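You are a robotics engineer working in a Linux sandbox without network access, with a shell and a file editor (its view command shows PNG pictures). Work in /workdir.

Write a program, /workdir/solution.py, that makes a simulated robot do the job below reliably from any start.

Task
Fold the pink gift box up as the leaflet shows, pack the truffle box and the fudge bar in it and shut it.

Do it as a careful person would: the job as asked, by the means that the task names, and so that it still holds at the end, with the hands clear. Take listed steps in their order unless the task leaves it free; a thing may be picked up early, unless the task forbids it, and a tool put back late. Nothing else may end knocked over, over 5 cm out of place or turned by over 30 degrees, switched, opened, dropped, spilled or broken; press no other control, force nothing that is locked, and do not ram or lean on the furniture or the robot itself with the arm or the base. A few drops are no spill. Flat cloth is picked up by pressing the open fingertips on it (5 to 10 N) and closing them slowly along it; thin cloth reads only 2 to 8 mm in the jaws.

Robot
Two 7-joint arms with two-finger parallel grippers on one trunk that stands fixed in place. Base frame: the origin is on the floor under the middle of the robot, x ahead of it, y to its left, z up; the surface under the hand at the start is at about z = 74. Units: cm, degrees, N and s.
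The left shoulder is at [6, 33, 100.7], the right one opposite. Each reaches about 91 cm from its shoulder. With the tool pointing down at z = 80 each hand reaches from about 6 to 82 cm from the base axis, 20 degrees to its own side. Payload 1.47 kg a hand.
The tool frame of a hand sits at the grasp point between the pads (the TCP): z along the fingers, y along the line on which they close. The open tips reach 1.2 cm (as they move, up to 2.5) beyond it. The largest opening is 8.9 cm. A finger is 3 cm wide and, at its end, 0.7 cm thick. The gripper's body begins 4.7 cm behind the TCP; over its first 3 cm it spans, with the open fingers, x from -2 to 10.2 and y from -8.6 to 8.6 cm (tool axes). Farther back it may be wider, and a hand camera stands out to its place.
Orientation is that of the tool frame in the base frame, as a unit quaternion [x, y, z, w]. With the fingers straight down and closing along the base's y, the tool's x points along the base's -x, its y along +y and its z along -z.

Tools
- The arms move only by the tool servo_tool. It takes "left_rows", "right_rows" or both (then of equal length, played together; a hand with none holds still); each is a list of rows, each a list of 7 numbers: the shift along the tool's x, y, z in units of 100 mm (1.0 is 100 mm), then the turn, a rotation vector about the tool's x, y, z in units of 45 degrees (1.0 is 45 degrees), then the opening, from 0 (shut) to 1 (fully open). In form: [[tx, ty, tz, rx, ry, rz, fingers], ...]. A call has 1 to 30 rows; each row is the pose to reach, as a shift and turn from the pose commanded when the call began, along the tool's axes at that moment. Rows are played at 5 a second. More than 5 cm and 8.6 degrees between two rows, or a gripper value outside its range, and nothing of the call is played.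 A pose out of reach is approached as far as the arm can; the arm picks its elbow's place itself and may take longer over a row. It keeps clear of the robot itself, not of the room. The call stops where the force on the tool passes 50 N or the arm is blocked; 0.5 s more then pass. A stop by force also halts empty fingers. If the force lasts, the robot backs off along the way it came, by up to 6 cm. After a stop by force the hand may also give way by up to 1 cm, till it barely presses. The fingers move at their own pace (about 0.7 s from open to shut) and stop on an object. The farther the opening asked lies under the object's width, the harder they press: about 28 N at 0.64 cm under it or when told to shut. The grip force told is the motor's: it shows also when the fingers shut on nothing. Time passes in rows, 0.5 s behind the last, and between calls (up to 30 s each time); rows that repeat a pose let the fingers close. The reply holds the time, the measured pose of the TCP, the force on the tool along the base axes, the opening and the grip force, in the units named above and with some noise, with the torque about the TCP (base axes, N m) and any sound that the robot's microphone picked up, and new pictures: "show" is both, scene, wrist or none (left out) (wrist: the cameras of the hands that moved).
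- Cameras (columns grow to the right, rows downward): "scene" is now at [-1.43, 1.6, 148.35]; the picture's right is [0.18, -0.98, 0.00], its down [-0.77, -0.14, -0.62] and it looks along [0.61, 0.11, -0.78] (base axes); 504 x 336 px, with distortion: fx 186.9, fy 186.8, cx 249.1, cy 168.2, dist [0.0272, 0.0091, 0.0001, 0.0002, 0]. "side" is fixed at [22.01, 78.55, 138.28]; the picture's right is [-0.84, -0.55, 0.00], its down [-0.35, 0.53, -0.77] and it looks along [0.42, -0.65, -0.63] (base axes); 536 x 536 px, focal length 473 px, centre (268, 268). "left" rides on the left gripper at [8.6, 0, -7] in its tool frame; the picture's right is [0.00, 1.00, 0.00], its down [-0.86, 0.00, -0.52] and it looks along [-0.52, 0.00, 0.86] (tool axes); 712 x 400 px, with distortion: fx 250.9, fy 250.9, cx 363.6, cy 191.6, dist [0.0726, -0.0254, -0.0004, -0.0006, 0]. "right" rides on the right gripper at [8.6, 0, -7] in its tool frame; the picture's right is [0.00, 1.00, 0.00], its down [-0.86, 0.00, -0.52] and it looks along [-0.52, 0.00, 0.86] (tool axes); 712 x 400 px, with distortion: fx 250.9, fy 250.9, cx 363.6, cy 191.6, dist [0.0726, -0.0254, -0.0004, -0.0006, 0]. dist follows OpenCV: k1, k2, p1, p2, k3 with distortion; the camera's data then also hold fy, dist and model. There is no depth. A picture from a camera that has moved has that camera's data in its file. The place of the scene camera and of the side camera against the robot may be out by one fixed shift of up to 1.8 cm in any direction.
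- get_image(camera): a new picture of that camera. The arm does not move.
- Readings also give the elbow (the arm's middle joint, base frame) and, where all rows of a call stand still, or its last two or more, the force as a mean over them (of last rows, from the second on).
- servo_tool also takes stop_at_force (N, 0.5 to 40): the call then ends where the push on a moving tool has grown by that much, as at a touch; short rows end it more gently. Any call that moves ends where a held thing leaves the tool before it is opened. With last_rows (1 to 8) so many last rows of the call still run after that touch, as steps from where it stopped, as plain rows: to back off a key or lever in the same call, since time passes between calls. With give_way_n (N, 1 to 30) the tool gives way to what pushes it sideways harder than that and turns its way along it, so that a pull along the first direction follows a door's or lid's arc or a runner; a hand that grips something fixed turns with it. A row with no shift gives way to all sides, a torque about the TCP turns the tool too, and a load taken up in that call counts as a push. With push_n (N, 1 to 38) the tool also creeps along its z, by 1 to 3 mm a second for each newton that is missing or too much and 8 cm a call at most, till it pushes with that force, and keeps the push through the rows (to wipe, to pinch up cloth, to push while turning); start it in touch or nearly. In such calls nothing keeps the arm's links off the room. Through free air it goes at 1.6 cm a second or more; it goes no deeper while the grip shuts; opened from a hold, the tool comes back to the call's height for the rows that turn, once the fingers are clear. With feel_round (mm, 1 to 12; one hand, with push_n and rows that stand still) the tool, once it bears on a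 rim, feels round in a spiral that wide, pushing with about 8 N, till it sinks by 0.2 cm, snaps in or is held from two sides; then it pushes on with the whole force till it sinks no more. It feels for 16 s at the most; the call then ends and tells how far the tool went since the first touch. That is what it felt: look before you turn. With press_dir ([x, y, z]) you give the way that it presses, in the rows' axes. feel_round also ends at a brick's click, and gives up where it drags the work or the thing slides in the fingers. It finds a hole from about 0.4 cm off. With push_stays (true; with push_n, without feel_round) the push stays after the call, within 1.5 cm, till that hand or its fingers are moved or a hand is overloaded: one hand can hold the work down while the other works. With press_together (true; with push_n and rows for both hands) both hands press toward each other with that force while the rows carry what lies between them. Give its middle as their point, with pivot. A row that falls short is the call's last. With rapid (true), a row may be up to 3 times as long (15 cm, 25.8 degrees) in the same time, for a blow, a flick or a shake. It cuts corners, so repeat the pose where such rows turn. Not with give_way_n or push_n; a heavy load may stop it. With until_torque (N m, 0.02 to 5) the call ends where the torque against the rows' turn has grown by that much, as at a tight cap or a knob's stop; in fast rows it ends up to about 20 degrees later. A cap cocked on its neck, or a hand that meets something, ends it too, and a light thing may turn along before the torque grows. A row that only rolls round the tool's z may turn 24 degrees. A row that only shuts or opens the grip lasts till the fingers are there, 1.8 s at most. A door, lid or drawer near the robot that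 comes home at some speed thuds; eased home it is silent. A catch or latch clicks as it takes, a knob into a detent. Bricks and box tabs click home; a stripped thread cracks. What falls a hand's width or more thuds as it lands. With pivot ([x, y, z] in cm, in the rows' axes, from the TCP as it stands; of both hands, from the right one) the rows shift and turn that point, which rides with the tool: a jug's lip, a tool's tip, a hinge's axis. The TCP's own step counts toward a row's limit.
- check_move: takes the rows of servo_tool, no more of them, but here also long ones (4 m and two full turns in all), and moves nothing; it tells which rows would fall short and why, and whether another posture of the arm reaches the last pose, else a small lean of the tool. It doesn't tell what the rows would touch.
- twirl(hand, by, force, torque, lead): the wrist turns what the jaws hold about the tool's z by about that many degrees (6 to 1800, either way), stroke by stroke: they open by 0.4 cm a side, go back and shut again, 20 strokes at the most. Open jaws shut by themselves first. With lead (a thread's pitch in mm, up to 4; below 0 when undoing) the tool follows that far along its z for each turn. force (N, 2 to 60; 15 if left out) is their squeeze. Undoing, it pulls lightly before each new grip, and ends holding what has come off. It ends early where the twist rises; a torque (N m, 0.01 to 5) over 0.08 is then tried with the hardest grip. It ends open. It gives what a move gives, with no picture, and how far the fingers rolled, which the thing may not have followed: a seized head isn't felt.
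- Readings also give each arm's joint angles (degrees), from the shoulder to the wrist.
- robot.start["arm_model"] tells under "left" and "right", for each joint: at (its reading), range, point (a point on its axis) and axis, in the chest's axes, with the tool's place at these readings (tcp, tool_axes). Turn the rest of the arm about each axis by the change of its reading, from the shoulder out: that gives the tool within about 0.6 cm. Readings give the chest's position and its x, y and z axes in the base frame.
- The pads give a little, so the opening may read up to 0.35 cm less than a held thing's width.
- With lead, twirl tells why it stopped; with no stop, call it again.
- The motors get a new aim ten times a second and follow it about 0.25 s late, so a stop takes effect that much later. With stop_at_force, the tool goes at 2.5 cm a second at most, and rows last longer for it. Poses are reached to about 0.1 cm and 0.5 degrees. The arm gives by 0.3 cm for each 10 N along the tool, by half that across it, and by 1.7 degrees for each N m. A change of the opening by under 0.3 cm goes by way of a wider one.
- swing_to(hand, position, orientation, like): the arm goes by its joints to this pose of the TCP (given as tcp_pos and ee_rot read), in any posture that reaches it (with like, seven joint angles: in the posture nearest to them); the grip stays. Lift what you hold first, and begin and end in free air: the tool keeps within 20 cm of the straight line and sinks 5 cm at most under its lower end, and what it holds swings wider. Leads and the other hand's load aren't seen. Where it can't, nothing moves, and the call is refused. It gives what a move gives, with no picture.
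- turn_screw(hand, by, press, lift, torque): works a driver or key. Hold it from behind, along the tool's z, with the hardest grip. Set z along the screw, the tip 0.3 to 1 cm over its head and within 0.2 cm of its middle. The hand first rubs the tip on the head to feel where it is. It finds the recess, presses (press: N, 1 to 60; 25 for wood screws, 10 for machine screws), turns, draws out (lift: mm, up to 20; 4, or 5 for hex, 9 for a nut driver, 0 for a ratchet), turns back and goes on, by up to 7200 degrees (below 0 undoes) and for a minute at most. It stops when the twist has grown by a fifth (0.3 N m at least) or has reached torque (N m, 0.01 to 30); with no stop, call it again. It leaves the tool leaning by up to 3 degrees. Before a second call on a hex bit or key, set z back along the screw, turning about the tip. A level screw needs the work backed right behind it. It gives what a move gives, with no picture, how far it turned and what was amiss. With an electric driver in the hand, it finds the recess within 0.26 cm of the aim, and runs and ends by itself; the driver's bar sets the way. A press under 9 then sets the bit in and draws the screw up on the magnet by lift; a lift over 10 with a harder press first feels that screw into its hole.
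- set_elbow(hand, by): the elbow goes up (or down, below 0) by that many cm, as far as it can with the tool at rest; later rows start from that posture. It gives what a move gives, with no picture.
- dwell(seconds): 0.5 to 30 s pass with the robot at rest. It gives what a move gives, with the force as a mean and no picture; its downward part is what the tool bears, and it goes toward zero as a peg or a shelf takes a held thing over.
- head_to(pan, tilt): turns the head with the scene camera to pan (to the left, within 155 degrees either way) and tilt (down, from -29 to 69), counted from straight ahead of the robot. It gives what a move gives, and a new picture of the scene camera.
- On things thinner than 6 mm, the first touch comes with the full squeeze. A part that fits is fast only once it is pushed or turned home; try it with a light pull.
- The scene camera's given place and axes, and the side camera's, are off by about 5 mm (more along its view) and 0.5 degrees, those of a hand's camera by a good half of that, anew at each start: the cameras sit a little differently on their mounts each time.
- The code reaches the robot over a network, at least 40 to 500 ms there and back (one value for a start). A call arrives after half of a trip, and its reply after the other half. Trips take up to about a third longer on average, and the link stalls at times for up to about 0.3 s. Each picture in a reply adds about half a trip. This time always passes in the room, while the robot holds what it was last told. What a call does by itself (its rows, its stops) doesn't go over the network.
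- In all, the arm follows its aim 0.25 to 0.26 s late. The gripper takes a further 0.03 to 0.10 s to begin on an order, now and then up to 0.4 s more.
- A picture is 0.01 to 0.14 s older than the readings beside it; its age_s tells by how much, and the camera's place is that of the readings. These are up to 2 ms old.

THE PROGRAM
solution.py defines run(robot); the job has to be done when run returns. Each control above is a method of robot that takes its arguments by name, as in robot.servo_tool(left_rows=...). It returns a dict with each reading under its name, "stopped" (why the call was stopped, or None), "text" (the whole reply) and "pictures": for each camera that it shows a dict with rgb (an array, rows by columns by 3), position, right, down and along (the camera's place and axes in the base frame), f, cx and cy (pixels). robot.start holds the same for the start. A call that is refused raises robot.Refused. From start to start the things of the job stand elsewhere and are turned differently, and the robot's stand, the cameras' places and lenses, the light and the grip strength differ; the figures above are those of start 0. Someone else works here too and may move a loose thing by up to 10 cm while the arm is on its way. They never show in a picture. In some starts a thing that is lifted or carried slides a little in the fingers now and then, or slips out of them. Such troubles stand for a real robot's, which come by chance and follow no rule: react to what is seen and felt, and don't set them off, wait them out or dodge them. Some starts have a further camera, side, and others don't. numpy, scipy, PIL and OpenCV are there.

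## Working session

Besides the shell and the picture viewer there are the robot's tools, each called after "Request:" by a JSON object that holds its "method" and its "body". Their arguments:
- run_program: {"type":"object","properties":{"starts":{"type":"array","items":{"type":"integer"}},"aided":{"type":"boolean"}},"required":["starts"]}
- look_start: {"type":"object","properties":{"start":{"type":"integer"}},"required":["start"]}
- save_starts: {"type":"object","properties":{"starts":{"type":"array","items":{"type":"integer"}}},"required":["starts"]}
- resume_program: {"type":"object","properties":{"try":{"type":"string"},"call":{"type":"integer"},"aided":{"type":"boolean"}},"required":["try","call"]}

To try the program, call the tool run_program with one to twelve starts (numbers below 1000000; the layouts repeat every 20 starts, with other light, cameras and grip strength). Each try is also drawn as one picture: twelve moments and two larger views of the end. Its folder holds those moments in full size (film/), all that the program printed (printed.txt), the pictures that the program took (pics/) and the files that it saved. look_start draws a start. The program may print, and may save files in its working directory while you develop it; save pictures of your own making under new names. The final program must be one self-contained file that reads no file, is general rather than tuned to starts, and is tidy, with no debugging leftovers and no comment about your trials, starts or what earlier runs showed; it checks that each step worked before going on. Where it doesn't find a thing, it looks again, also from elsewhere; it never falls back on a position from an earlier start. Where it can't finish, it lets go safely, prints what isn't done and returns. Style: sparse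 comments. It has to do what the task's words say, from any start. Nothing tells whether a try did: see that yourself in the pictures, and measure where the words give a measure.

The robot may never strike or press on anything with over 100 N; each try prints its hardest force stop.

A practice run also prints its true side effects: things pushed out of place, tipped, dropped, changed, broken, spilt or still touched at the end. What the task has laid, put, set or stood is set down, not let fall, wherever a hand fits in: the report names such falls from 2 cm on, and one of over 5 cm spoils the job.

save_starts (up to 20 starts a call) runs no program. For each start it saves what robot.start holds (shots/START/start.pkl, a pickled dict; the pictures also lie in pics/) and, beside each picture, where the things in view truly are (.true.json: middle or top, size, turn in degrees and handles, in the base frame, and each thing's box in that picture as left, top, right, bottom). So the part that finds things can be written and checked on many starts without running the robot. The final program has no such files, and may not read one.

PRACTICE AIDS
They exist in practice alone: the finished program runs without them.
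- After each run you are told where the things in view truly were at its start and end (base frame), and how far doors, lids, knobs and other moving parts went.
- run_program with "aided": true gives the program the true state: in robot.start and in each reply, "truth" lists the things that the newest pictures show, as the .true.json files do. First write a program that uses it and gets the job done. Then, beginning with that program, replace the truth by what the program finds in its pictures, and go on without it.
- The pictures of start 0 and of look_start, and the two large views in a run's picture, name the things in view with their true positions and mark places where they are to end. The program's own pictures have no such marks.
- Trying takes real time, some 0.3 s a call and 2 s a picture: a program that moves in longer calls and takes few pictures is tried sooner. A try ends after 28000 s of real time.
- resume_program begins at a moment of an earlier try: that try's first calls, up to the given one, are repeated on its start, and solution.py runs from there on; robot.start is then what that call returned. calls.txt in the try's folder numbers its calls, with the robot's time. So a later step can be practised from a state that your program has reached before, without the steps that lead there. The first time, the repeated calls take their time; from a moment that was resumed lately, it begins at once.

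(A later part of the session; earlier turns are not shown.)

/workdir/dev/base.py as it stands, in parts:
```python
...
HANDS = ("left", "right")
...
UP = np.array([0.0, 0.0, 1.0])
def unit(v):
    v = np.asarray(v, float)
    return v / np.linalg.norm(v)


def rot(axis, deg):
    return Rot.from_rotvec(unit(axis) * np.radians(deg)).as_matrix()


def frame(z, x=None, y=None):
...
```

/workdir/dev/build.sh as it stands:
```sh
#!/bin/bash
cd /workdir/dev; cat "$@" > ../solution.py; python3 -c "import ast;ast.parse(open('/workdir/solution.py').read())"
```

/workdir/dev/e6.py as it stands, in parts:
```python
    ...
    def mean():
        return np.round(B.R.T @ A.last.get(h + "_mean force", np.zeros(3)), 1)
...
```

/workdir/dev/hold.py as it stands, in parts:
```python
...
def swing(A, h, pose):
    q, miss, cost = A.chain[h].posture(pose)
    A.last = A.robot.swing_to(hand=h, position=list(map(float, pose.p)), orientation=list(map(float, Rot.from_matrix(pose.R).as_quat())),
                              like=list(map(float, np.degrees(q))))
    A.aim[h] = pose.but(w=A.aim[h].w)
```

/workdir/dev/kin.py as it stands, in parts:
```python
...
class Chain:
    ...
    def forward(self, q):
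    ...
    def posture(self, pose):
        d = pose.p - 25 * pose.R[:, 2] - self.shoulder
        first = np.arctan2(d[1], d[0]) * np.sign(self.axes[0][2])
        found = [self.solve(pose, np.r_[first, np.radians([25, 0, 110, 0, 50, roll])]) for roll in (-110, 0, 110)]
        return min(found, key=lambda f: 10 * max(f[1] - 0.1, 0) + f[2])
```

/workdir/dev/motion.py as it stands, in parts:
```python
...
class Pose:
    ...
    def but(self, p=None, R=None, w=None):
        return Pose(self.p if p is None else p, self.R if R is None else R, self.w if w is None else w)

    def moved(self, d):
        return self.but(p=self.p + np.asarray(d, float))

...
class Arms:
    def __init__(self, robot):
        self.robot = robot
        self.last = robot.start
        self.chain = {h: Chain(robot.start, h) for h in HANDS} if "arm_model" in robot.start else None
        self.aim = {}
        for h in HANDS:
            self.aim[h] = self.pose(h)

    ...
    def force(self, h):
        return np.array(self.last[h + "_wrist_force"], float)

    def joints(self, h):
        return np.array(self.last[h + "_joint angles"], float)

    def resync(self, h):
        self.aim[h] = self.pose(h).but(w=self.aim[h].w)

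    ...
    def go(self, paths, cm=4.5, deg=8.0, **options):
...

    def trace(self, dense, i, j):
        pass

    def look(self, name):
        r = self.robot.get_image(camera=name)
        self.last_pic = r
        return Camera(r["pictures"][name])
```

View /workdir/pics/ortho_all.png

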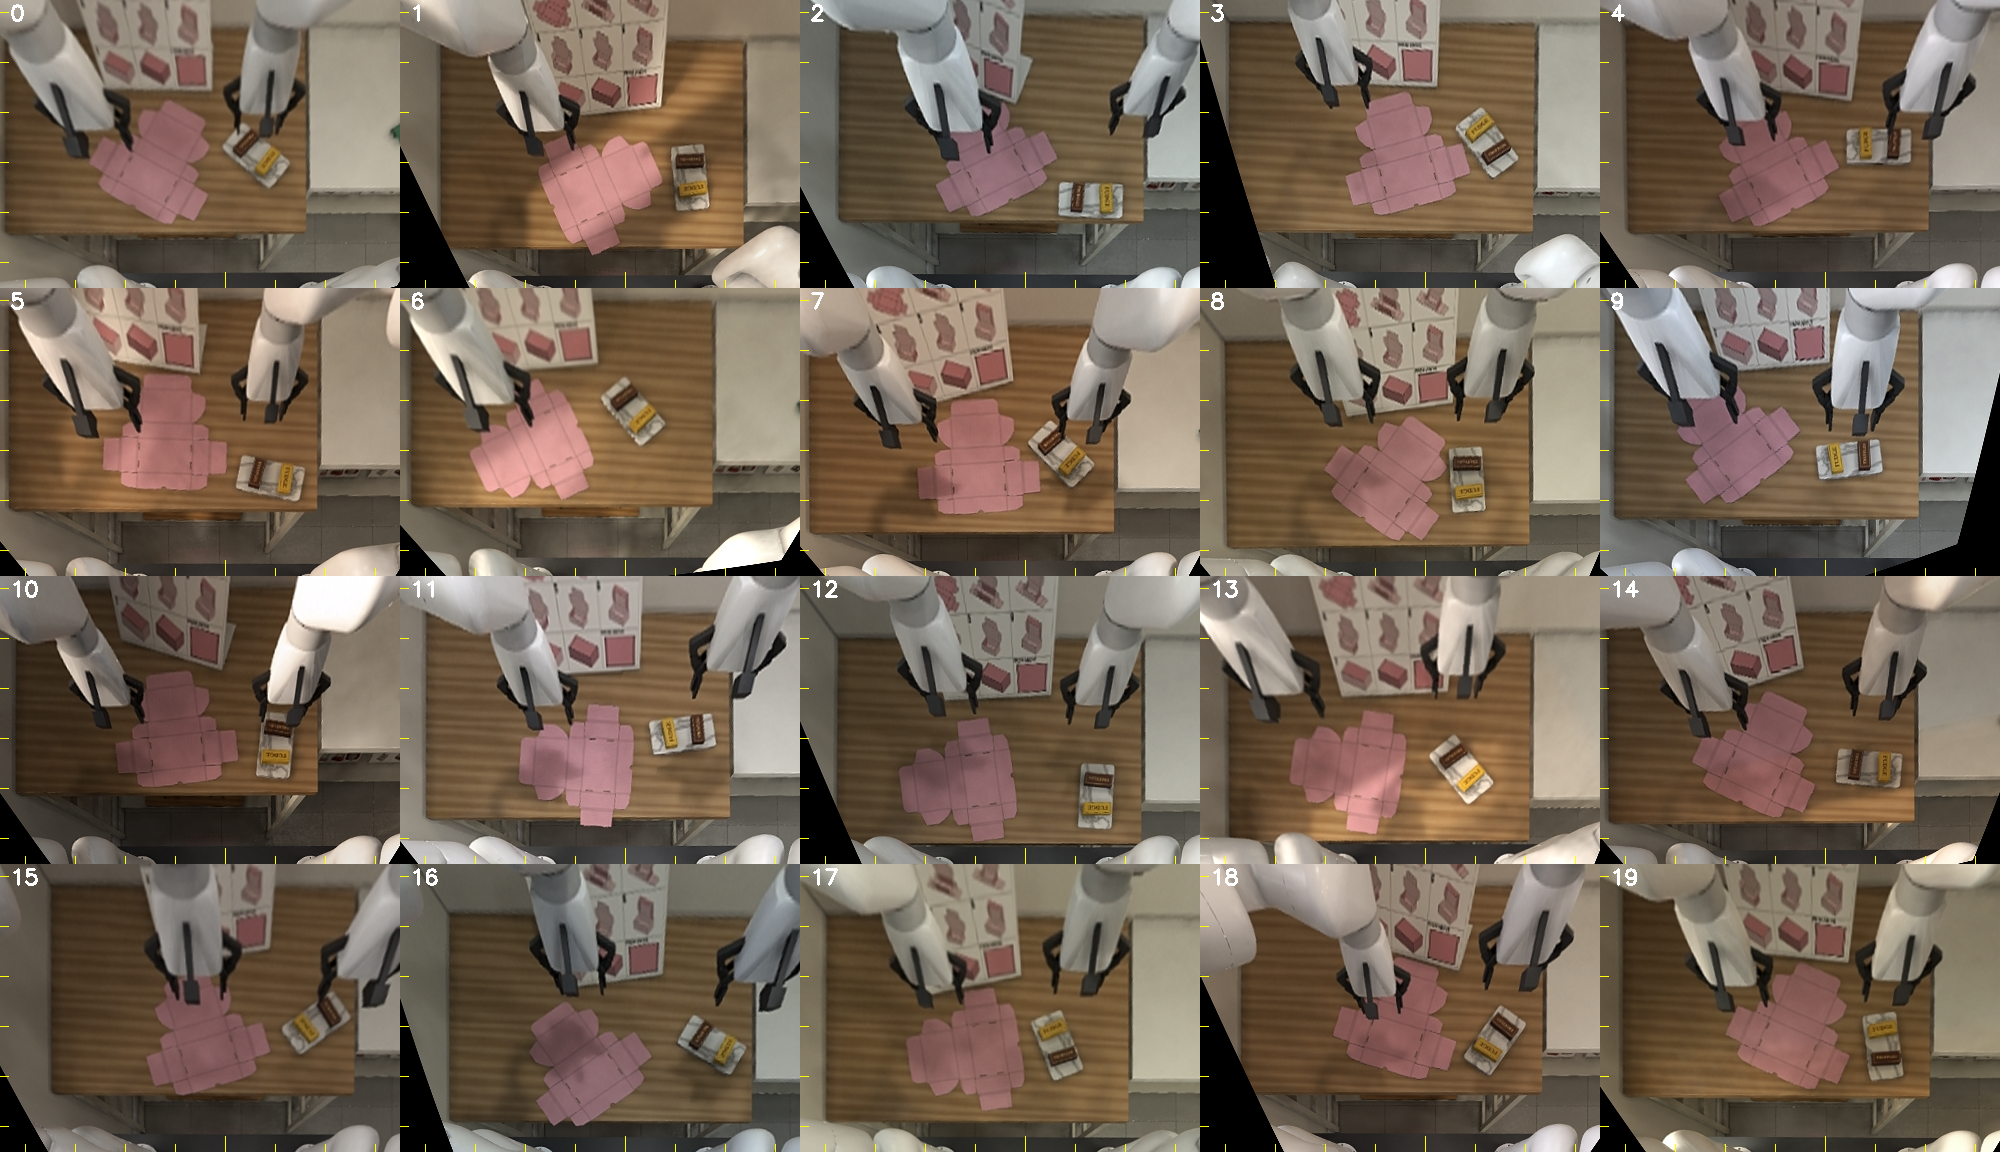

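```bash
cd /workdir/dev
cat > geom.py <<'EOF'


# The blank in its own frame: u along the box, v toward the lid, z up from the table.
CARD = 0.3
HALF_U, HALF_V, WALL = 10.83, 6.65, 6.3
EAR_U, ROLL_U, SIDE_END = 10.49, 17.13, 23.9
LID_V, LID_U, TUCK_V, TUCK_END = 12.96, 9.68, 25.88, 31.5
SIGN = {"left": -1, "right": 1}


def make_panels():
    """name: (parent, a point on its crease, the way it points when flat, outline)"""
    def rect(u0, u1, v0, v1):
        return [(u0, v0), (u1, v0), (u1, v1), (u0, v1)]

    def both(half):
        return half + [(-u, v) for u, v in half[::-1]]

    panels = {
        "base": (None, None, None, rect(-HALF_U, HALF_U, -HALF_V, HALF_V)),
        "front": ("base", (0, -HALF_V), (0, -1), both([(EAR_U, -HALF_V), (EAR_U, -LID_V), (1, -LID_V), (0.7, -12.25), (0.05, -11.96)])),
        "back": ("base", (0, HALF_V), (0, 1), rect(-EAR_U, EAR_U, HALF_V, LID_V)),
        "lid": ("back", (0, LID_V), (0, 1), rect(-LID_U, LID_U, LID_V, TUCK_V)),
        "tuck": ("lid", (0, TUCK_V), (0, 1), both([(9.2, TUCK_V), (9.2, 29.3), (8.9, 30.4), (8.1, 31.2), (7, TUCK_END)])),
    }
    ear = [(EAR_U, 6.85), (16.8, 6.85), (16.8, 11.1), (14.2, 12.5), (EAR_U, 12.7)]
    wing = [(LID_U, 13.05), (11, 13.4), (12.5, 14.8), (14, 17), (15, 18.7), (15, 23.2), (LID_U, 25.1)]
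    for side, s in SIGN.items():
        parts = {"outer": ("base", HALF_U, 0, rect(HALF_U, ROLL_U, -6.75, 6.75)),
                 "top": (side + " outer", ROLL_U, 0, rect(ROLL_U, 17.8, -6.35, 6.35)),
                 "inner": (side + " top", 17.8, 0, [(17.8, -6.35), (SIDE_END, -6.1), (SIDE_END, 6.1), (17.8, 6.35)]),
                 "front ear": ("front", EAR_U, -HALF_V, [(u, -v) for u, v in ear]),
                 "back ear": ("back", EAR_U, HALF_V, ear),
                 "wing": ("lid", LID_U, LID_V, wing)}
        for name, (parent, u0, v0, outline) in parts.items():
            panels[side + " " + name] = (parent, (s * u0, v0), (s, 0), [(s * u, v) for u, v in outline])
    return panels


PANELS = make_panels()


def flat(uv, z=CARD / 2):
    uv = np.asarray(uv, float)
    return np.concatenate([uv, np.full(uv.shape[:-1] + (1,), z)], -1)


class Crease:
    def __init__(self, o, out, inward):
        self.o, self.out, self.inward = o, out, inward
        self.axis = np.cross(out, inward)

    def along(self, deg):
        return self.out * np.cos(np.radians(deg)) + self.inward * np.sin(np.radians(deg))

    def at(self, deg, r):
        return self.o + r * self.along(deg)


class Box:
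    def __init__(self, x, y, z, yaw, angles=None):
        self.o, self.yaw, self.R = np.array([x, y, z], float), float(yaw), rot(UP, yaw)
        self.angles = dict(angles or {})

    def at(self, p):
        return self.o + np.asarray(p, float) @ self.R.T

    def local(self, p):
        return (np.asarray(p, float) - self.o) @ self.R

    def folded(self, **angles):
        return Box(*self.o, self.yaw, {**self.angles, **angles})

    def placing(self, name):
        """Rotation and shift that take the flat panel to where it is, in the box's frame."""
        parent, point, out, _ = PANELS[name]
        if parent is None:
            return np.eye(3), np.zeros(3)
        R, t = self.placing(parent)
        turn = rot(np.cross(flat(out, 0), UP), self.angles.get(name, 0.0))
        return R @ turn, t + R @ (flat(point) - turn @ flat(point))

    def crease(self, name, through=None):
        parent, point, out, _ = PANELS[name]
        R, t = self.placing(parent)
        return Crease(R @ flat(point if through is None else through) + t, R @ flat(out, 0), R @ UP)

    def pose(self, local):
        return Pose(self.at(local.p), self.R @ local.R, local.w)


PAD_HALF, PAD_THICK = 1.5, 0.7


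def reach(w):
    return float(np.interp(w, [0, 2, 4, 6, 7.5, 8.9], [2.55, 2.53, 2.42, 2.1, 1.75, 1.25]))


def leaning(toward, deg, roll=0.0):
    """Tool pointing down with the hand leaning toward a side, the camera on its upper side."""
    t = unit([toward[0], toward[1], 0])
    return rot(np.cross(UP, t), deg) @ frame(-UP, x=-t) @ rot(UP, roll)


def finger_at(point, R, w=0.0, x=0.0, y=0.0, up=0.0):
    """Pose that puts a point of the fingers, counted from the middle of their ends, at a place."""
    return Pose(np.asarray(point, float) - R @ [x, y, reach(w) - up], R, w)


def finger_corners(w):
    ends = [(x * PAD_HALF, y * (w / 2 + PAD_THICK), 0.0) for x in (-1, 1) for y in (-1, 1)]
    return np.array(ends + [(x * 1.1, y * (w / 2 + 1.35), -1.0) for x in (-1, 1) for y in (-1, 1)])


def touching(point, normal, R, w=0.0):
    """Pose in which the fingers, centred on a point of a plane, just touch it from behind its normal."""
    return finger_at(np.asarray(point, float) - normal * np.max(finger_corners(w) @ R.T @ normal), R, w)


def pushing(crease, deg, r, R, w=0.0):
    normal = crease.along(deg + 90)
    return touching(crease.at(deg, r) - normal * CARD / 2, normal, R, w)


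def steps(a, b, most=8.0):
    return np.linspace(a, b, int(np.ceil(abs(b - a) / most)) + 1)
EOF
cat > work.py <<'EOF'


JOINT_GIVE = np.array([3e-6, 2e-5, 8e-6, 8e-6, 5e-5, 3e-5, 5e-5])
OTHER = {"left": "right", "right": "left"}
SCOOP_OPEN = 4.5


class Job:
    def __init__(self, robot):
        self.arms = Arms(robot)
        self.box = None

    def move(self, hand, path, **options):
        path = [path] if isinstance(path, Pose) else path
        return self.arms.go({hand: [self.box.pose(q) for q in path]}, **options)

    def here(self, hand):
        aim = self.arms.aim[hand]
        return Pose(self.box.local(aim.p), self.box.R.T @ aim.R, aim.w)

    def hover(self, hand, pose, height=14.0):
        self.arms.swing(hand, self.box.pose(pose.moved([0, 0, height])))

    def withdraw(self, hand, back=8.0, up=10.0):
        q = self.here(hand)
        q = q.moved(-back * q.R[:, 2])
        self.move(hand, [q, q.moved([0, 0, up])])

    def give(self, hand):
        J = self.arms.chain[hand].forward(np.radians(self.arms.joints(hand)))[2][:3]
        return (J * JOINT_GIVE) @ J.T

    def press(self, hands, force):
        """Bear straight down, making up for the way the arms give."""
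        arms, want = self.arms, force * UP
        felt = {h: np.zeros(3) for h in hands}
        for _ in range(4):
            arms.go({h: [arms.aim[h].moved(-0.85 * self.give(h) @ (want - felt[h]))] * 5 for h in hands})
            felt = {h: arms.mean_force(h) for h in hands}
            if all(abs(f[2] - force) < 0.15 * force + 0.5 and np.linalg.norm(f[:2]) < 0.1 * force + 0.7 for f in felt.values()):
                break
        log("press", {h: np.round(f, 1).tolist() for h, f in felt.items()})

    def hold_down(self, hand, pose, force=18.0):
        self.move(hand, [pose.moved([0, 0, 1.5]), pose.moved([0, 0, 0.4]), pose, pose])
        self.rest = self.arms.aim[hand]
        self.press([hand], force)

    def let_up(self, hand):
        self.arms.go({hand: [self.rest, self.rest, self.rest.moved([0, 0, 0.5]), self.rest.moved([0, 0, 2])]})


def standing(u, v, R):
    """Closed fingers with their lowest edge on the flat card at (u, v)."""
    return finger_at([u, v, CARD], R, x=-PAD_HALF)


def ramp(crease, deg, length, pitch, depth, over=0.0, roll=0.0, yaw=0.0, finger=0):
    """The fingers' narrow side against a flap's free edge, reaching past it by depth."""
    R = leaning(crease.out, 0)
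    y = R[:, 1]
    R = rot(np.cross(UP, crease.out), pitch) @ rot(np.cross(crease.out, y), yaw) @ rot(np.cross(y, UP), roll) @ R
    side = finger * (SCOOP_OPEN / 2 + PAD_THICK)
    edge = crease.at(deg, length - over) - crease.along(deg + 90) * CARD / 2
    return finger_at(edge + side * y, R, SCOOP_OPEN, x=PAD_HALF, y=side, up=depth)


def scoop(crease, length, top, lift=1.1, over=0.5):
    """One finger lifts the edge by friction, the other gets below it and takes it up like a ramp."""
    def deg(height):
        return np.degrees(np.arcsin(height / length))

    clear, depth = 0.12, lift - 0.35
    roll = np.degrees(np.arcsin((lift - clear) / (SCOOP_OPEN + 2 * PAD_THICK)))
    path = [ramp(crease, 0, length, -1.5, -clear, o, -1.5, 4, 1) for o in (-1.0, -0.3, 0, over / 2, over)]
    path += [ramp(crease, deg(s * (lift - clear)), length, -1.5, -clear, over, s * (roll + 1.5) - 1.5, 4, 1) for s in (0.35, 0.7, 1)]
    path += [ramp(crease, deg(lift - clear), length, 0, -clear, over, roll, 0, 1)]
    path += [ramp(crease, deg(lift), length, 0, lift - clear, over, roll, -4, -1)]
    for s in (0.2, 0.4, 0.6, 0.8, 1):
        path.append(ramp(crease, deg(lift + 2.2 * s), length, 35 * s, lift - clear, over * (1 - 0.4 * s), roll * (1 - s), -4, -1))
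    for a in steps(deg(lift + 2.2), 55, 120 / length ** 1.4)[1:] if False else steps(deg(lift + 2.2), 55, min(6.0, 100 / length))[1:]:
        s = (a - deg(lift + 2.2)) / (55 - deg(lift + 2.2))
        path.append(ramp(crease, a, length, 35, lift - clear + 0.6 * s, 0.6 * over * (1 - s), 0, -4 * (1 - s), -1))
    R = leaning(crease.out, 35)
    for a in steps(55, top, min(8.0, 140 / length))[1:]:
        path.append(finger_at(crease.at(a, length - lift - 0.5) - crease.along(a + 90) * CARD / 2, R, SCOOP_OPEN, x=PAD_HALF))
    return path
EOF
sed -i 's/steps(deg(lift + 2.2), 55, 120 \/ length \*\* 1.4)\[1:\] if False else //; s/    clear, depth = 0.12, lift - 0.35/    clear = 0.12/' work.py
python3 - <<'EOF'
s=open('motion.py').read()
s=s.replace('''        self.chain = {h: Chain(robot.start, h) for h in HANDS} if "arm_model" in robot.start else None
''','''        self.chain = {h: Chain(with_model(robot.start), h) for h in HANDS}
''')
s=s.replace('''    def joints(self, h):''','''    def mean_force(self, h):
        return np.array(self.last.get(h + "_mean force", self.force(h)), float)

    def joints(self, h):''')
s=s.replace('''    def trace(self''','''    def swing(self, h, pose):
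        q, miss, cost = self.chain[h].posture(pose)
        if miss > 0.3 or cost > 0.5:
            log("   posture", h, np.round(np.degrees(q)), round(miss, 2), round(cost, 2))
        try:
            self.last = self.robot.swing_to(hand=h, position=pose.p.tolist(), orientation=Rot.from_matrix(pose.R).as_quat().tolist(),
                                            like=np.degrees(q).tolist())
            self.aim[h] = pose.but(w=self.aim[h].w)
            if self.last["stopped"]:
                log("   swing stopped", self.last["stopped"])
                self.resync(h)
        except self.robot.Refused as e:
            log("   swing refused", h, e)
        self.go({h: [pose] * 2})

    def trace(self''')
open('motion.py','w').write(s)
EOF
cat > aid.py <<'EOF'


import pickle
TRUE = {"front": "front wall", "back": "back wall", "lid": "lid", "tuck": "tuck flap"}
for _s in HANDS:
    TRUE.update({_s + " outer": _s + " outer wall", _s + " top": _s + " wall top", _s + " inner": _s + " inner wall",
                 _s + " front ear": _s + " front ear", _s + " back ear": _s + " back ear", _s + " wing": _s + " lid wing"})
SHORT = {k: "".join(w[0] for w in k.split()).capitalize() if " " in k else k for k in TRUE}


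def with_model(start):
    if "arm_model" in start:
        return start
    return {**start, "arm_model": pickle.load(open("/workdir/shots/7/start.pkl", "rb"))["arm_model"]}


def log(*a):
    with open("log.txt", "a") as f:
        print(*a, file=f)


def things(r):
    t = r.get("truth") or []
    if isinstance(t, dict):
        t = t["things"]
    return {x["name"]: x for x in t}


def true_box(T, old):
    n = "pink gift box"
    angles = dict(old.angles) if old else {}
    angles.update({k: T[n + " " + v]["now"] for k, v in TRUE.items() if n + " " + v in T})
    model = Box(0, 0, 0, 0, angles)
    P, Q = [], []
    if n in T:
        P.append((0, 0)), Q.append(T[n]["centre"][:2])
    for k in ("front", "back", "lid", "tuck", "left outer", "right outer", "left top", "right top", "left inner", "right inner"):
        if n + " " + TRUE[k] in T:
            P.append(model.crease(k).o[:2]), Q.append(T[n + " " + TRUE[k]]["pivot"][:2])
    if len(P) < 3:
        return Box(*old.o, old.yaw, angles) if n not in T else Box(*T[n]["centre"][:2], 74.0, T[n]["yaw"], angles)
    P, Q = np.array(P, float), np.array(Q, float)
    a, b = P - P.mean(0), Q - Q.mean(0)
    yaw = np.degrees(np.arctan2((a[:, 0] * b[:, 1] - a[:, 1] * b[:, 0]).sum(), (a * b).sum()))
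    o = Q.mean(0) - rot(UP, yaw)[:2, :2] @ P.mean(0)
    return Box(o[0], o[1], 74.0, yaw, angles)


def _see(J, tag="", cams=("left", "right"), force=None):
    T = {}
    for c in cams:
        J.arms.look(c)
        T.update(things(J.arms.last_pic))
    old, J.box, J.T = J.box, true_box(T, J.box), T
    s = " ".join("%s=%.0f" % (SHORT[k], v) for k, v in J.box.angles.items() if abs(v) >= 1.5 and (old is None or abs(v - old.angles.get(k, 0)) >= 1))
    if old is not None:
        d, t = old.local(J.box.o)[:2], J.box.yaw - old.yaw
        if np.abs(d).max() > 0.12 or abs(t) > 0.5:
            s += " moved %s %.1f" % (np.round(d, 1).tolist(), t)
    if "pink gift box" in T and T["pink gift box"]["tilt"]:
        s += " tilt %s" % T["pink gift box"]["tilt"]
    if force:
        s += " f%s" % np.round(J.box.R.T @ J.arms.mean_force(force), 1).tolist()
    log("%s [t=%.0f]" % (tag, J.arms.last["t"]), s)


Job.see = _see


def _trace(A, dense, i, j):
    skip = ("stops so far", "left joints allow", "right joints allow", "t:", "left_", "right_", "chest", "head pan", "time")
    notes = [l for l in A.last["text"].split("\n") if l.strip() and not l.startswith(skip) and "by as much as was asked" not in l]
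    off = {h: round(float(np.linalg.norm(A.pose(h).p - v[j - 1].p)), 1) for h, v in dense.items()}
    if notes or (max(off.values()) > 2.5 and not A.last["stopped"]):
        log("   !", off, " / ".join(notes)[:200])


Arms.trace = _trace
EOF
cat > walls.py <<'EOF'


MIDDLE = np.array([0.0, 5.5, 0.0])


def slide_blank(J, via, goal):
    """Drag the flat blank with a finger of each hand: to via, round, and on to the goal."""
    arms, box = J.arms, J.box
    turn = np.clip((goal.yaw - box.yaw + 180) % 360 - 180, -90, 90)
    start, end = box.at(MIDDLE), goal.at(MIDDLE)

    def poses(centre, deg, z=0.0):
        out = {}
        for h in HANDS:
            p = centre + rot(UP, deg - turn / 2) @ [0, -11 * SIGN[h], 0]
            out[h] = finger_at([p[0], p[1], box.o[2] + CARD + z], leaning([-0.5, -SIGN[h]], 25), x=-PAD_HALF)
        return out

    for h, q in poses(start, 0, 12).items():
        arms.swing(h, q)
    arms.go(poses(start, 0, 1))
    arms.go(poses(start, 0), cm=0.5)
    J.press(HANDS, 7.0)
    sunk = {h: arms.aim[h].p - q.p for h, q in poses(start, 0).items()}
    way = [poses(via, a) for a in steps(0, turn, 6)] + [poses(end, turn)] * 3
    arms.go({h: [w[h].moved(sunk[h]) for w in way] for h in HANDS}, cm=1.2)
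    log("slid", {h: np.round(arms.mean_force(h), 1).tolist() for h in HANDS})
    arms.go(poses(end, turn, 0.5), cm=0.4)
    arms.go(poses(end, turn, 14))


def lift_flap(J, hand, name, length, top, holding, **options):
    J.hover(OTHER[hand], holding)
    J.hover(hand, scoop(J.box.crease(name), length, top, **options)[0])
    J.hold_down(OTHER[hand], holding)
    J.see("held")
    path = scoop(J.box.crease(name), length, top, **options)
    J.move(hand, [path[0].moved([0, 0, 1])])
    J.move(hand, path + [path[-1]] * 3)
    J.see("scooped", force=hand)
    J.move(hand, [ramp(J.box.crease(name), a, length, 35, d) for a, d in ((55, 1.5), (42, 1.5), (32, 1.0), (32, -1.5))], cm=2)
    J.let_up(OTHER[hand])
    J.see("lifted " + name)


def bend_front(J, goal):
    holding = standing(0, 4.3, leaning([0, 1], 45))
    J.hold_down("left", holding, 16)
    J.see("held")
    crease = J.box.crease("front")
    path = [ramp(crease, 30, WALL, 35, d) for d in (-1, 1.0)] + [ramp(crease, a, WALL, 35, 1.3) for a in (40, 50)]
    path += [pushing(crease, a, np.interp(a, [60, 100], [4.9, 4.6]), leaning([0, -1], np.interp(a, [60, 110], [35, 45])), SCOOP_OPEN) for a in steps(60, goal)]
    J.move("right", path + [path[-1]] * 3)
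    J.see("bent", force="right")
    J.move("right", path[:5:-2] + [path[6].moved([0, -4, 3])])
    J.let_up("left")
    J.see("front")


def bend_back(J, goal):
    holding = standing(-21, 1, leaning([-0.3, -1], 35))
    J.withdraw("right", 4, 12)
    J.hover("right", holding)
    J.hold_down("right", holding, 16)
    J.see("held")
    crease = J.box.crease("back", (-3, HALF_V))
    first = J.box.angles["back"] - 6
    path = [pushing(crease, a, np.interp(a, [100, 135], [16.5, 12]), leaning([0, 1], np.interp(a, [45, 110], [65, 40])), SCOOP_OPEN)
            for a in steps(first, goal, 5)]
    away = path[0].moved(-11 * crease.along(first + 180))
    J.move("left", [away] + path + [path[-1]] * 3)
    J.see("bent", force="left")
    back = [q for q, a in zip(path, steps(first, goal, 5)) if a > 72][::-2]
    J.move("left", back + [back[-1].moved([0, 6, 0])])
    J.let_up("right")
    J.see("back")
EOF
cat > e8.py <<'EOF'


def run(robot):
    J = Job(robot)
    J.see("start", ("left", "scene"))
    edge, slab = 27.5, -2
    goal = Box(edge + 23.5, slab + 20, 74, 0)
    slide_blank(J, np.array([edge + 23, slab + 30, 74]), goal)
    J.see("slid")
    log(J.box.o, J.box.yaw)
    lift_flap(J, "right", "front", WALL, 75, standing(0, 0.5, leaning([0, 1], 40)))
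    if J.box.angles["front"] < 20:
        return
    bend_front(J, 155)
    J.withdraw("left"), J.withdraw("right")
    lift_flap(J, "left", "back", TUCK_END - HALF_V, 72, standing(0, -0.5, leaning([0, -1], 25)), lift=1.5, over=0.4)
    if J.box.angles["back"] < 20:
        return
    bend_back(J, 157)
    J.withdraw("left"), J.withdraw("right")
    J.see("end", ("side",))
EOF
./build.sh base.py kin.py motion.py geom.py work.py walls.py aid.py e8.py
```

```text
(no output)
```

Request:
{"method": "run_program", "body": {"starts": [7], "aided": true}}

```text
start 7: the program ran to its end; ended at 88 s after 67 calls; force stops 0; side effects: none; picture: runs/018_start7/film.png
truly, at the start (base frame, cm): pink gift box middle [48.2, 17.1, 74.1], turned -87.0 degrees; truffle box middle [61.8, -11.3, 76.1], turned 131.0 degrees; pink gift box inside top [48.6, 17.2, 74.3], turned -87.0 degrees; fudge bar middle [54.0, -19.0, 76.1], turned 138.0 degrees; pink gift box left front ear middle [37.7, 30.0, 74.1], turned to -0.0 degrees (shut 90.0, open 0.0); pink gift box left outer wall middle [47.4, 31.1, 74.1], turned to 0.0 degrees (shut 90.0, open 0.0); pink gift box right inner wall middle [49.5, -3.7, 74.1], turned to 0.0 degrees (shut 90.0, open 0.0); pink gift box left wall top middle [47.2, 34.6, 74.1], turned to 0.0 degrees (shut 90.0, open 0.0); marble slab middle [57.9, -15.2, 74.6], turned 135.0 degrees; pink gift box front wall middle [38.4, 16.6, 74.1], turned to 0.0 degrees (shut 90.0, open 0.0); pink gift box left inner wall middle [47.0, 38.0, 74.1], turned to 0.0 degrees (shut 90.0, open 0.0); pink gift box right wall top middle [49.3, -0.3, 74.1], turned to 0.0 degrees (shut 90.0, open 0.0); pink gift box left back ear middle [57.1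, 31.2, 74.1], turned to 0.0 degrees (shut 90.0, open 0.0); pink gift box right front ear middle [39.4, 3.1, 74.1], turned to -0.0 degrees (shut 90.0, open 0.0); pink gift box right outer wall middle [49.0, 3.2, 74.1], turned to 0.0 degrees (shut 90.0, open 0.0); pink gift box back wall middle [58.0, 17.7, 74.1], turned to -0.0 degrees (shut 90.0, open 0.0)
truly, at the end (base frame, cm): pink gift box middle [50.3, 21.7, 74.1], turned -59.0 degrees; truffle box middle [61.8, -11.3, 76.1], turned 131.0 degrees; pink gift box inside top [50.6, 21.9, 74.3], turned -59.0 degrees; fudge bar middle [54.0, -19.0, 76.1], turned 138.0 degrees; pink gift box front wall middle [43.9, 17.8, 77.2], turned to 74.6 degrees (shut 90.0, open 0.0); pink gift box back wall middle [58.7, 26.8, 74.1], turned to -0.0 degrees (shut 90.0, open 0.0); pink gift box left outer wall middle [43.0, 33.7, 74.2], turned to 0.0 degrees (shut 90.0, open 0.0); pink gift box right outer wall middle [57.5, 9.7, 74.2], turned to 0.0 degrees (shut 90.0, open 0.0); pink gift box left front ear middle [36.9, 29.3, 77.1], turned to -0.9 degrees (shut 90.0, open 0.0); pink gift box right front ear middle [50.9, 6.3, 77.1], turned to -0.9 degrees (shut 90.0, open 0.0); pink gift box left back ear middle [51.6, 38.2, 74.2], turned to 0.2 degrees (shut 90.0, open 0.0); pink gift box right back ear middle [65.5, 15.2, 74.2], turned to 0.3 degrees (shut 90.0, open 0.0); pink gift box left wall top middle [41.2, 36.6, 74.2], turned to 0.6 degrees (shut 90.0, open 0.0); pink gift box right wall top middle [59.3, 6.7, 74.2], turned to 0.0 degrees (shut 90.0, open 0.0); pink gift box lid middle [66.9, 31.7, 74.2], turned to 0.0 degrees (shut 90.0, open 0.0); pink gift box left inner wall middle [39.5, 39.6, 74.2], turned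 to 0.0 degrees (shut 90.0, open 0.0)
truly, parts that move: pink gift box left front ear turns from 90 (shut) to 0 (open) degrees: -0 at the start, -12.9 to -0 on the way, -0.9 at the end; pink gift box left outer wall turns from 90 (shut) to 0 (open) degrees: 0 at the start, 0 to 0.1 on the way, 0 at the end; pink gift box right inner wall turns from 90 (shut) to 0 (open) degrees: 0 at the start, 0 to 0 on the way, 0 at the end; pink gift box left wall top turns from 90 (shut) to 0 (open) degrees: 0 at the start, 0 to 0.9 on the way, 0.6 at the end; pink gift box front wall turns from 90 (shut) to 0 (open) degrees: 0 at the start, 0 to 141.2 on the way, 74.6 at the end; pink gift box left inner wall turns from 90 (shut) to 0 (open) degrees: 0 at the start, 0 to 0 on the way, 0 at the end; pink gift box right wall top turns from 90 (shut) to 0 (open) degrees: 0 at the start, 0 to 0 on the way, 0 at the end; pink gift box left back ear turns from 90 (shut) to 0 (open) degrees: 0 at the start, 0 to 0.2 on the way, 0.2 at the end
```

```bash
cd /workdir/dev; ./lg 1 260
```

```text
== 018_start7/
start [t=0] 
press {'left': [-0.4, -0.0, 7.0], 'right': [0.2, -0.8, 8.0]}
slid {'left': [-1.5, 4.3, 9.9], 'right': [0.1, 2.4, 6.7]}
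slid [t=28]  moved [-4.0, 1.8] 28.3
[49.78035396 21.26305487 74.        ] -58.287392726055224
press {'left': [0.0, -0.1, 16.4]}
held [t=40] 
scooped [t=48] front=68 moved [-0.0, 0.3] -0.4 f[-0.1, -4.6, -0.4]
lifted front [t=51] front=33
press {'left': [-0.2, -1.1, 15.6]}
held [t=56] 
bent [t=61] front=141 Lfe=-13 Rfe=-13 moved [-0.0, 0.1] -0.1 f[1.4, -11.7, 10.2]
   ! {'right': 7.8} stopped in row 6 (right hand): the held thing left the tool; the commanded pose is now the measured one
front [t=64] front=109 moved [-0.0, 0.1] 0.0
   posture left [  -6.   70.    2.   20.   -1.   89. -150.] 3.16 0.3
   swing refused left it found no way there; nothing moved
   ! {'left': 21.3} left hand out of reach, approached as far as the arm can: row 1 (row 1: the arm is stretched; short by 1.1 cm and 2.0 degrees)
press {'right': [1.6, 1.7, 17.2]}
held [t=78] front=75
   ! {'left': 30.2} 
   ! {'left': 17.6} left hand out of reach, approached as far as the arm can: row 15 (row 15: the arm is stretched; short by 0.2 cm and 4.0 degrees)
   ! {'left': 16.6} 
scooped [t=85]  f[-0.2, -0.1, -0.2]
   ! {'left': 27.6} left hand out of reach, approached as far as the arm can: row 2 (row 2: the arm is stretched; short by 1.4 cm and 0.0 degrees)
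lifted back [t=88] 
```

```bash
cd /workdir/dev
cat > e9.py <<'EOF'


def run(robot):
    J = Job(robot)
    A = J.arms
    J.see("start", ("left", "scene"))
    hold = standing(14, 0, leaning([1, 0], 40))
    J.hover("right", hold)
    J.hold_down("right", hold, 20)
    rest = J.rest
    for name, R, w in (("vertical shut", leaning([0, -1], 0), 0), ("vertical open", leaning([0, -1], 0), 8.9), ("vertical 3", leaning([0, -1], 0), 3),
                       ("lean y 3", leaning([0, -1], 3), 0), ("lean y 15", leaning([0, -1], 15), 0), ("lean x 15", leaning([-1, 0], 15, 90), 0)):
        q = touching([-6, 0, CARD], -UP, R, w)
        if name == "vertical shut":
            J.hover("left", q)
        J.move("left", [q.moved([0, 0, 2])] * 4)
        J.hold_down("left", q, 6)
        p = J.here("left")
        o = name
        for d in ([2, 0, 0], [0, 0, 0]):
            J.move("left", [p.moved(d)], cm=0.3)
            f = A.force("left")
            J.move("left", [p.moved(d)] * 4)
            m = A.mean_force("left")
            o += " | %s %.2f" % (np.round(m, 1), np.linalg.norm(m[:2]) / m[2])
        J.let_up("left")
        J.see(o, ("left",))
    J.rest = rest
    J.let_up("right")
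    J.withdraw("right")
    for name, R, w in (("free vertical", leaning([0, -1], 0), 0), ("free open", leaning([0, -1], 0), 8.9), ("free lean", leaning([0, -1], 15), 0)):
        q = touching([0, 0, CARD], -UP, R, w)
        J.move("left", [q.moved([0, 0, 2])] * 4)
        J.hold_down("left", q, 10)
        p = J.here("left")
        J.move("left", [p.moved([-4, 0, 0])], cm=0.6)
        J.move("left", [p.moved([-4, 0, 0])] * 4)
        m = A.mean_force("left")
        J.move("left", [J.here("left").moved([0, 0, 3])])
        J.see(name + " %s %.2f" % (np.round(m, 1), np.linalg.norm(m[:2]) / m[2]), ("left",))
EOF
./build.sh base.py kin.py motion.py geom.py work.py walls.py aid.py e9.py
```

```text
(no output)
```

Request:
{"method": "run_program", "body": {"starts": [7], "aided": true}}

```text
start 7: the program ran to its end; ended at 169 s after 113 calls; force stops 0; side effects: none; picture: runs/019_start7/film.png
truly, at the start (base frame, cm): pink gift box middle [48.2, 17.1, 74.1], turned -87.0 degrees; truffle box middle [61.8, -11.3, 76.1], turned 131.0 degrees; pink gift box inside top [48.6, 17.2, 74.3], turned -87.0 degrees; fudge bar middle [54.0, -19.0, 76.1], turned 138.0 degrees; pink gift box left front ear middle [37.7, 30.0, 74.1], turned to -0.0 degrees (shut 90.0, open 0.0); pink gift box left outer wall middle [47.4, 31.1, 74.1], turned to 0.0 degrees (shut 90.0, open 0.0); pink gift box right inner wall middle [49.5, -3.7, 74.1], turned to 0.0 degrees (shut 90.0, open 0.0); pink gift box left wall top middle [47.2, 34.6, 74.1], turned to 0.0 degrees (shut 90.0, open 0.0); marble slab middle [57.9, -15.2, 74.6], turned 135.0 degrees; pink gift box front wall middle [38.4, 16.6, 74.1], turned to 0.0 degrees (shut 90.0, open 0.0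); pink gift box left inner wall middle [47.0, 38.0, 74.1], turned to 0.0 degrees (shut 90.0, open 0.0); pink gift box right wall top middle [49.3, -0.3, 74.1], turned to 0.0 degrees (shut 90.0, open 0.0); pink gift box left back ear middle [57.1, 31.2, 74.1], turned to 0.0 degrees (shut 90.0, open 0.0); pink gift box right front ear middle [39.4, 3.1, 74.1], turned to -0.0 degrees (shut 90.0, open 0.0); pink gift box right outer wall middle [49.0, 3.2, 74.1], turned to 0.0 degrees (shut 90.0, open 0.0); pink gift box back wall middle [58.0, 17.7, 74.1], turned to -0.0 degrees (shut 90.0, open 0.0)
truly, at the end (base frame, cm): pink gift box middle [44.4, 13.8, 74.1], turned -83.0 degrees; truffle box middle [61.8, -11.3, 76.1], turned 131.0 degrees; pink gift box inside top [44.8, 13.9, 74.3], turned -83.0 degrees; fudge bar middle [54.0, -19.0, 76.1], turned 138.0 degrees; pink gift box back wall middle [54.1, 15.0, 74.2], turned to 0.0 degrees (shut 90.0, open 0.0); pink gift box left back ear middle [52.3, 28.4, 74.2], turned to 0.0 degrees (shut 90.0, open 0.0); pink gift box left outer wall middle [42.7, 27.7, 74.2], turned to 0.0 degrees (shut 90.0, open 0.0); pink gift box front wall middle [34.7, 12.6, 74.2], turned to 0.1 degrees (shut 90.0, open 0.0); pink gift box lid middle [63.7, 16.2, 74.2], turned to -0.0 degrees (shut 90.0, open 0.0); pink gift box left wall top middle [42.2, 31.2, 74.2], turned to -0.0 degrees (shut 90.0, open 0.0); pink gift box right back ear middle [55.6, 1.6, 74.2], turned to 0.0 degrees (shut 90.0, open 0.0); pink gift box left lid wing middle [62.4, 28.2, 74.2], turned to 0.0 degrees (shut 90.0, open 0.0); pink gift box right outer wall middle [46.1, -0.1, 74.2], turned to 0.0 degrees (shut 90.0, open 0.0); pink gift box left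 front ear middle [33.1, 26.0, 74.2], turned to 0.0 degrees (shut 90.0, open 0.0); pink gift box left inner wall middle [41.8, 34.6, 74.2], turned to -0.0 degrees (shut 90.0, open 0.0); pink gift box right wall top middle [46.5, -3.5, 74.2], turned to 0.5 degrees (shut 90.0, open 0.0)
truly, parts that move: pink gift box left front ear turns from 90 (shut) to 0 (open) degrees: -0 at the start, -0 to -0 on the way, 0 at the end; pink gift box left outer wall turns from 90 (shut) to 0 (open) degrees: 0 at the start, 0 to 0 on the way, 0 at the end; pink gift box right inner wall turns from 90 (shut) to 0 (open) degrees: 0 at the start, 0 to 0 on the way, -0 at the end; pink gift box left wall top turns from 90 (shut) to 0 (open) degrees: 0 at the start, 0 to 0 on the way, -0 at the end; pink gift box front wall turns from 90 (shut) to 0 (open) degrees: 0 at the start, 0 to 0.1 on the way, 0.1 at the end; pink gift box left inner wall turns from 90 (shut) to 0 (open) degrees: 0 at the start, 0 to 0 on the way, -0 at the end; pink gift box right wall top turns from 90 (shut) to 0 (open) degrees: 0 at the start, 0 to 0.5 on the way, 0.5 at the end; pink gift box left back ear turns from 90 (shut) to 0 (open) degrees: 0 at the start, 0 to 0 on the way, 0 at the end
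```

```bash
cd /workdir/dev; ./lg 1 260 | grep -v ^press
```

```text
== 019_start7/
start [t=0] 
vertical shut | [0.4 2.5 4.7] 0.54 | [ 0.3 -1.9  3.7] 0.53 [t=36] 
vertical open | [-0.4  3.5  6.5] 0.54 | [-0.  -3.2  5.4] 0.58 [t=52] 
vertical 3 | [-0.3  3.6  6.3] 0.57 | [ 0.3 -1.8  3.3] 0.54 [t=67] 
lean y 3 | [-0.3  2.6  5.5] 0.48 | [ 0.5 -2.2  5. ] 0.46 [t=84] 
lean y 15 | [-0.2  3.4  6.6] 0.52 | [ 0.4 -1.8  4.2] 0.45 [t=101] 
lean x 15 | [0.2 1.7 2.9] 0.58 | [ 0.4 -1.6  2.5] 0.68 [t=123] 
   ! {'left': 3.5} left hand out of reach, approached as far as the arm can: row 8 (row 8: joint 7 at its end (1 is at the shoulder); short by 0.3 cm and 4.0 degrees)
   ! {'left': 4.5} left hand out of reach, approached as far as the arm can: row 1 (row 1: joint 2, 7 at its end (1 is at the shoulder); short by 0.4 cm and 8.0 degrees)
   ! {'left': 4.2} 
   ! {'left': 4.1} 
   ! {'left': 4.0} 
   ! {'left': 3.9} 
   ! {'left': 3.9} 
   ! {'left': 4.8} 
   ! {'left': 4.8} 
   ! {'left': 4.3} 
free vertical [ 0.2 -0.2  0.4] 0.73 [t=142]  moved [0.6, -0.9] 0.9
   ! {'left': 4.8} 
   ! {'left': 4.7} 
   ! {'left': 4.5} 
   ! {'left': 4.2} 
   ! {'left': 4.0} 
   ! {'left': 4.0} 
   ! {'left': 3.8} 
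   ! {'left': 3.8} 
   ! {'left': 3.3} 
free open [1.2 1.5 4. ] 0.49 [t=155]  moved [1.6, -2.3] 2.4
   ! {'left': 9.0} 
   ! {'left': 8.7} 
   ! {'left': 8.6} 
   ! {'left': 8.7} 
   ! {'left': 8.6} 
   ! {'left': 8.6} 
   ! {'left': 5.0} 
   ! {'left': 5.0} 
   ! {'left': 5.2} 
free lean [-0.1  0.  -0.2] -0.80 [t=169]  moved [0.7, -0.9] 0.3
```

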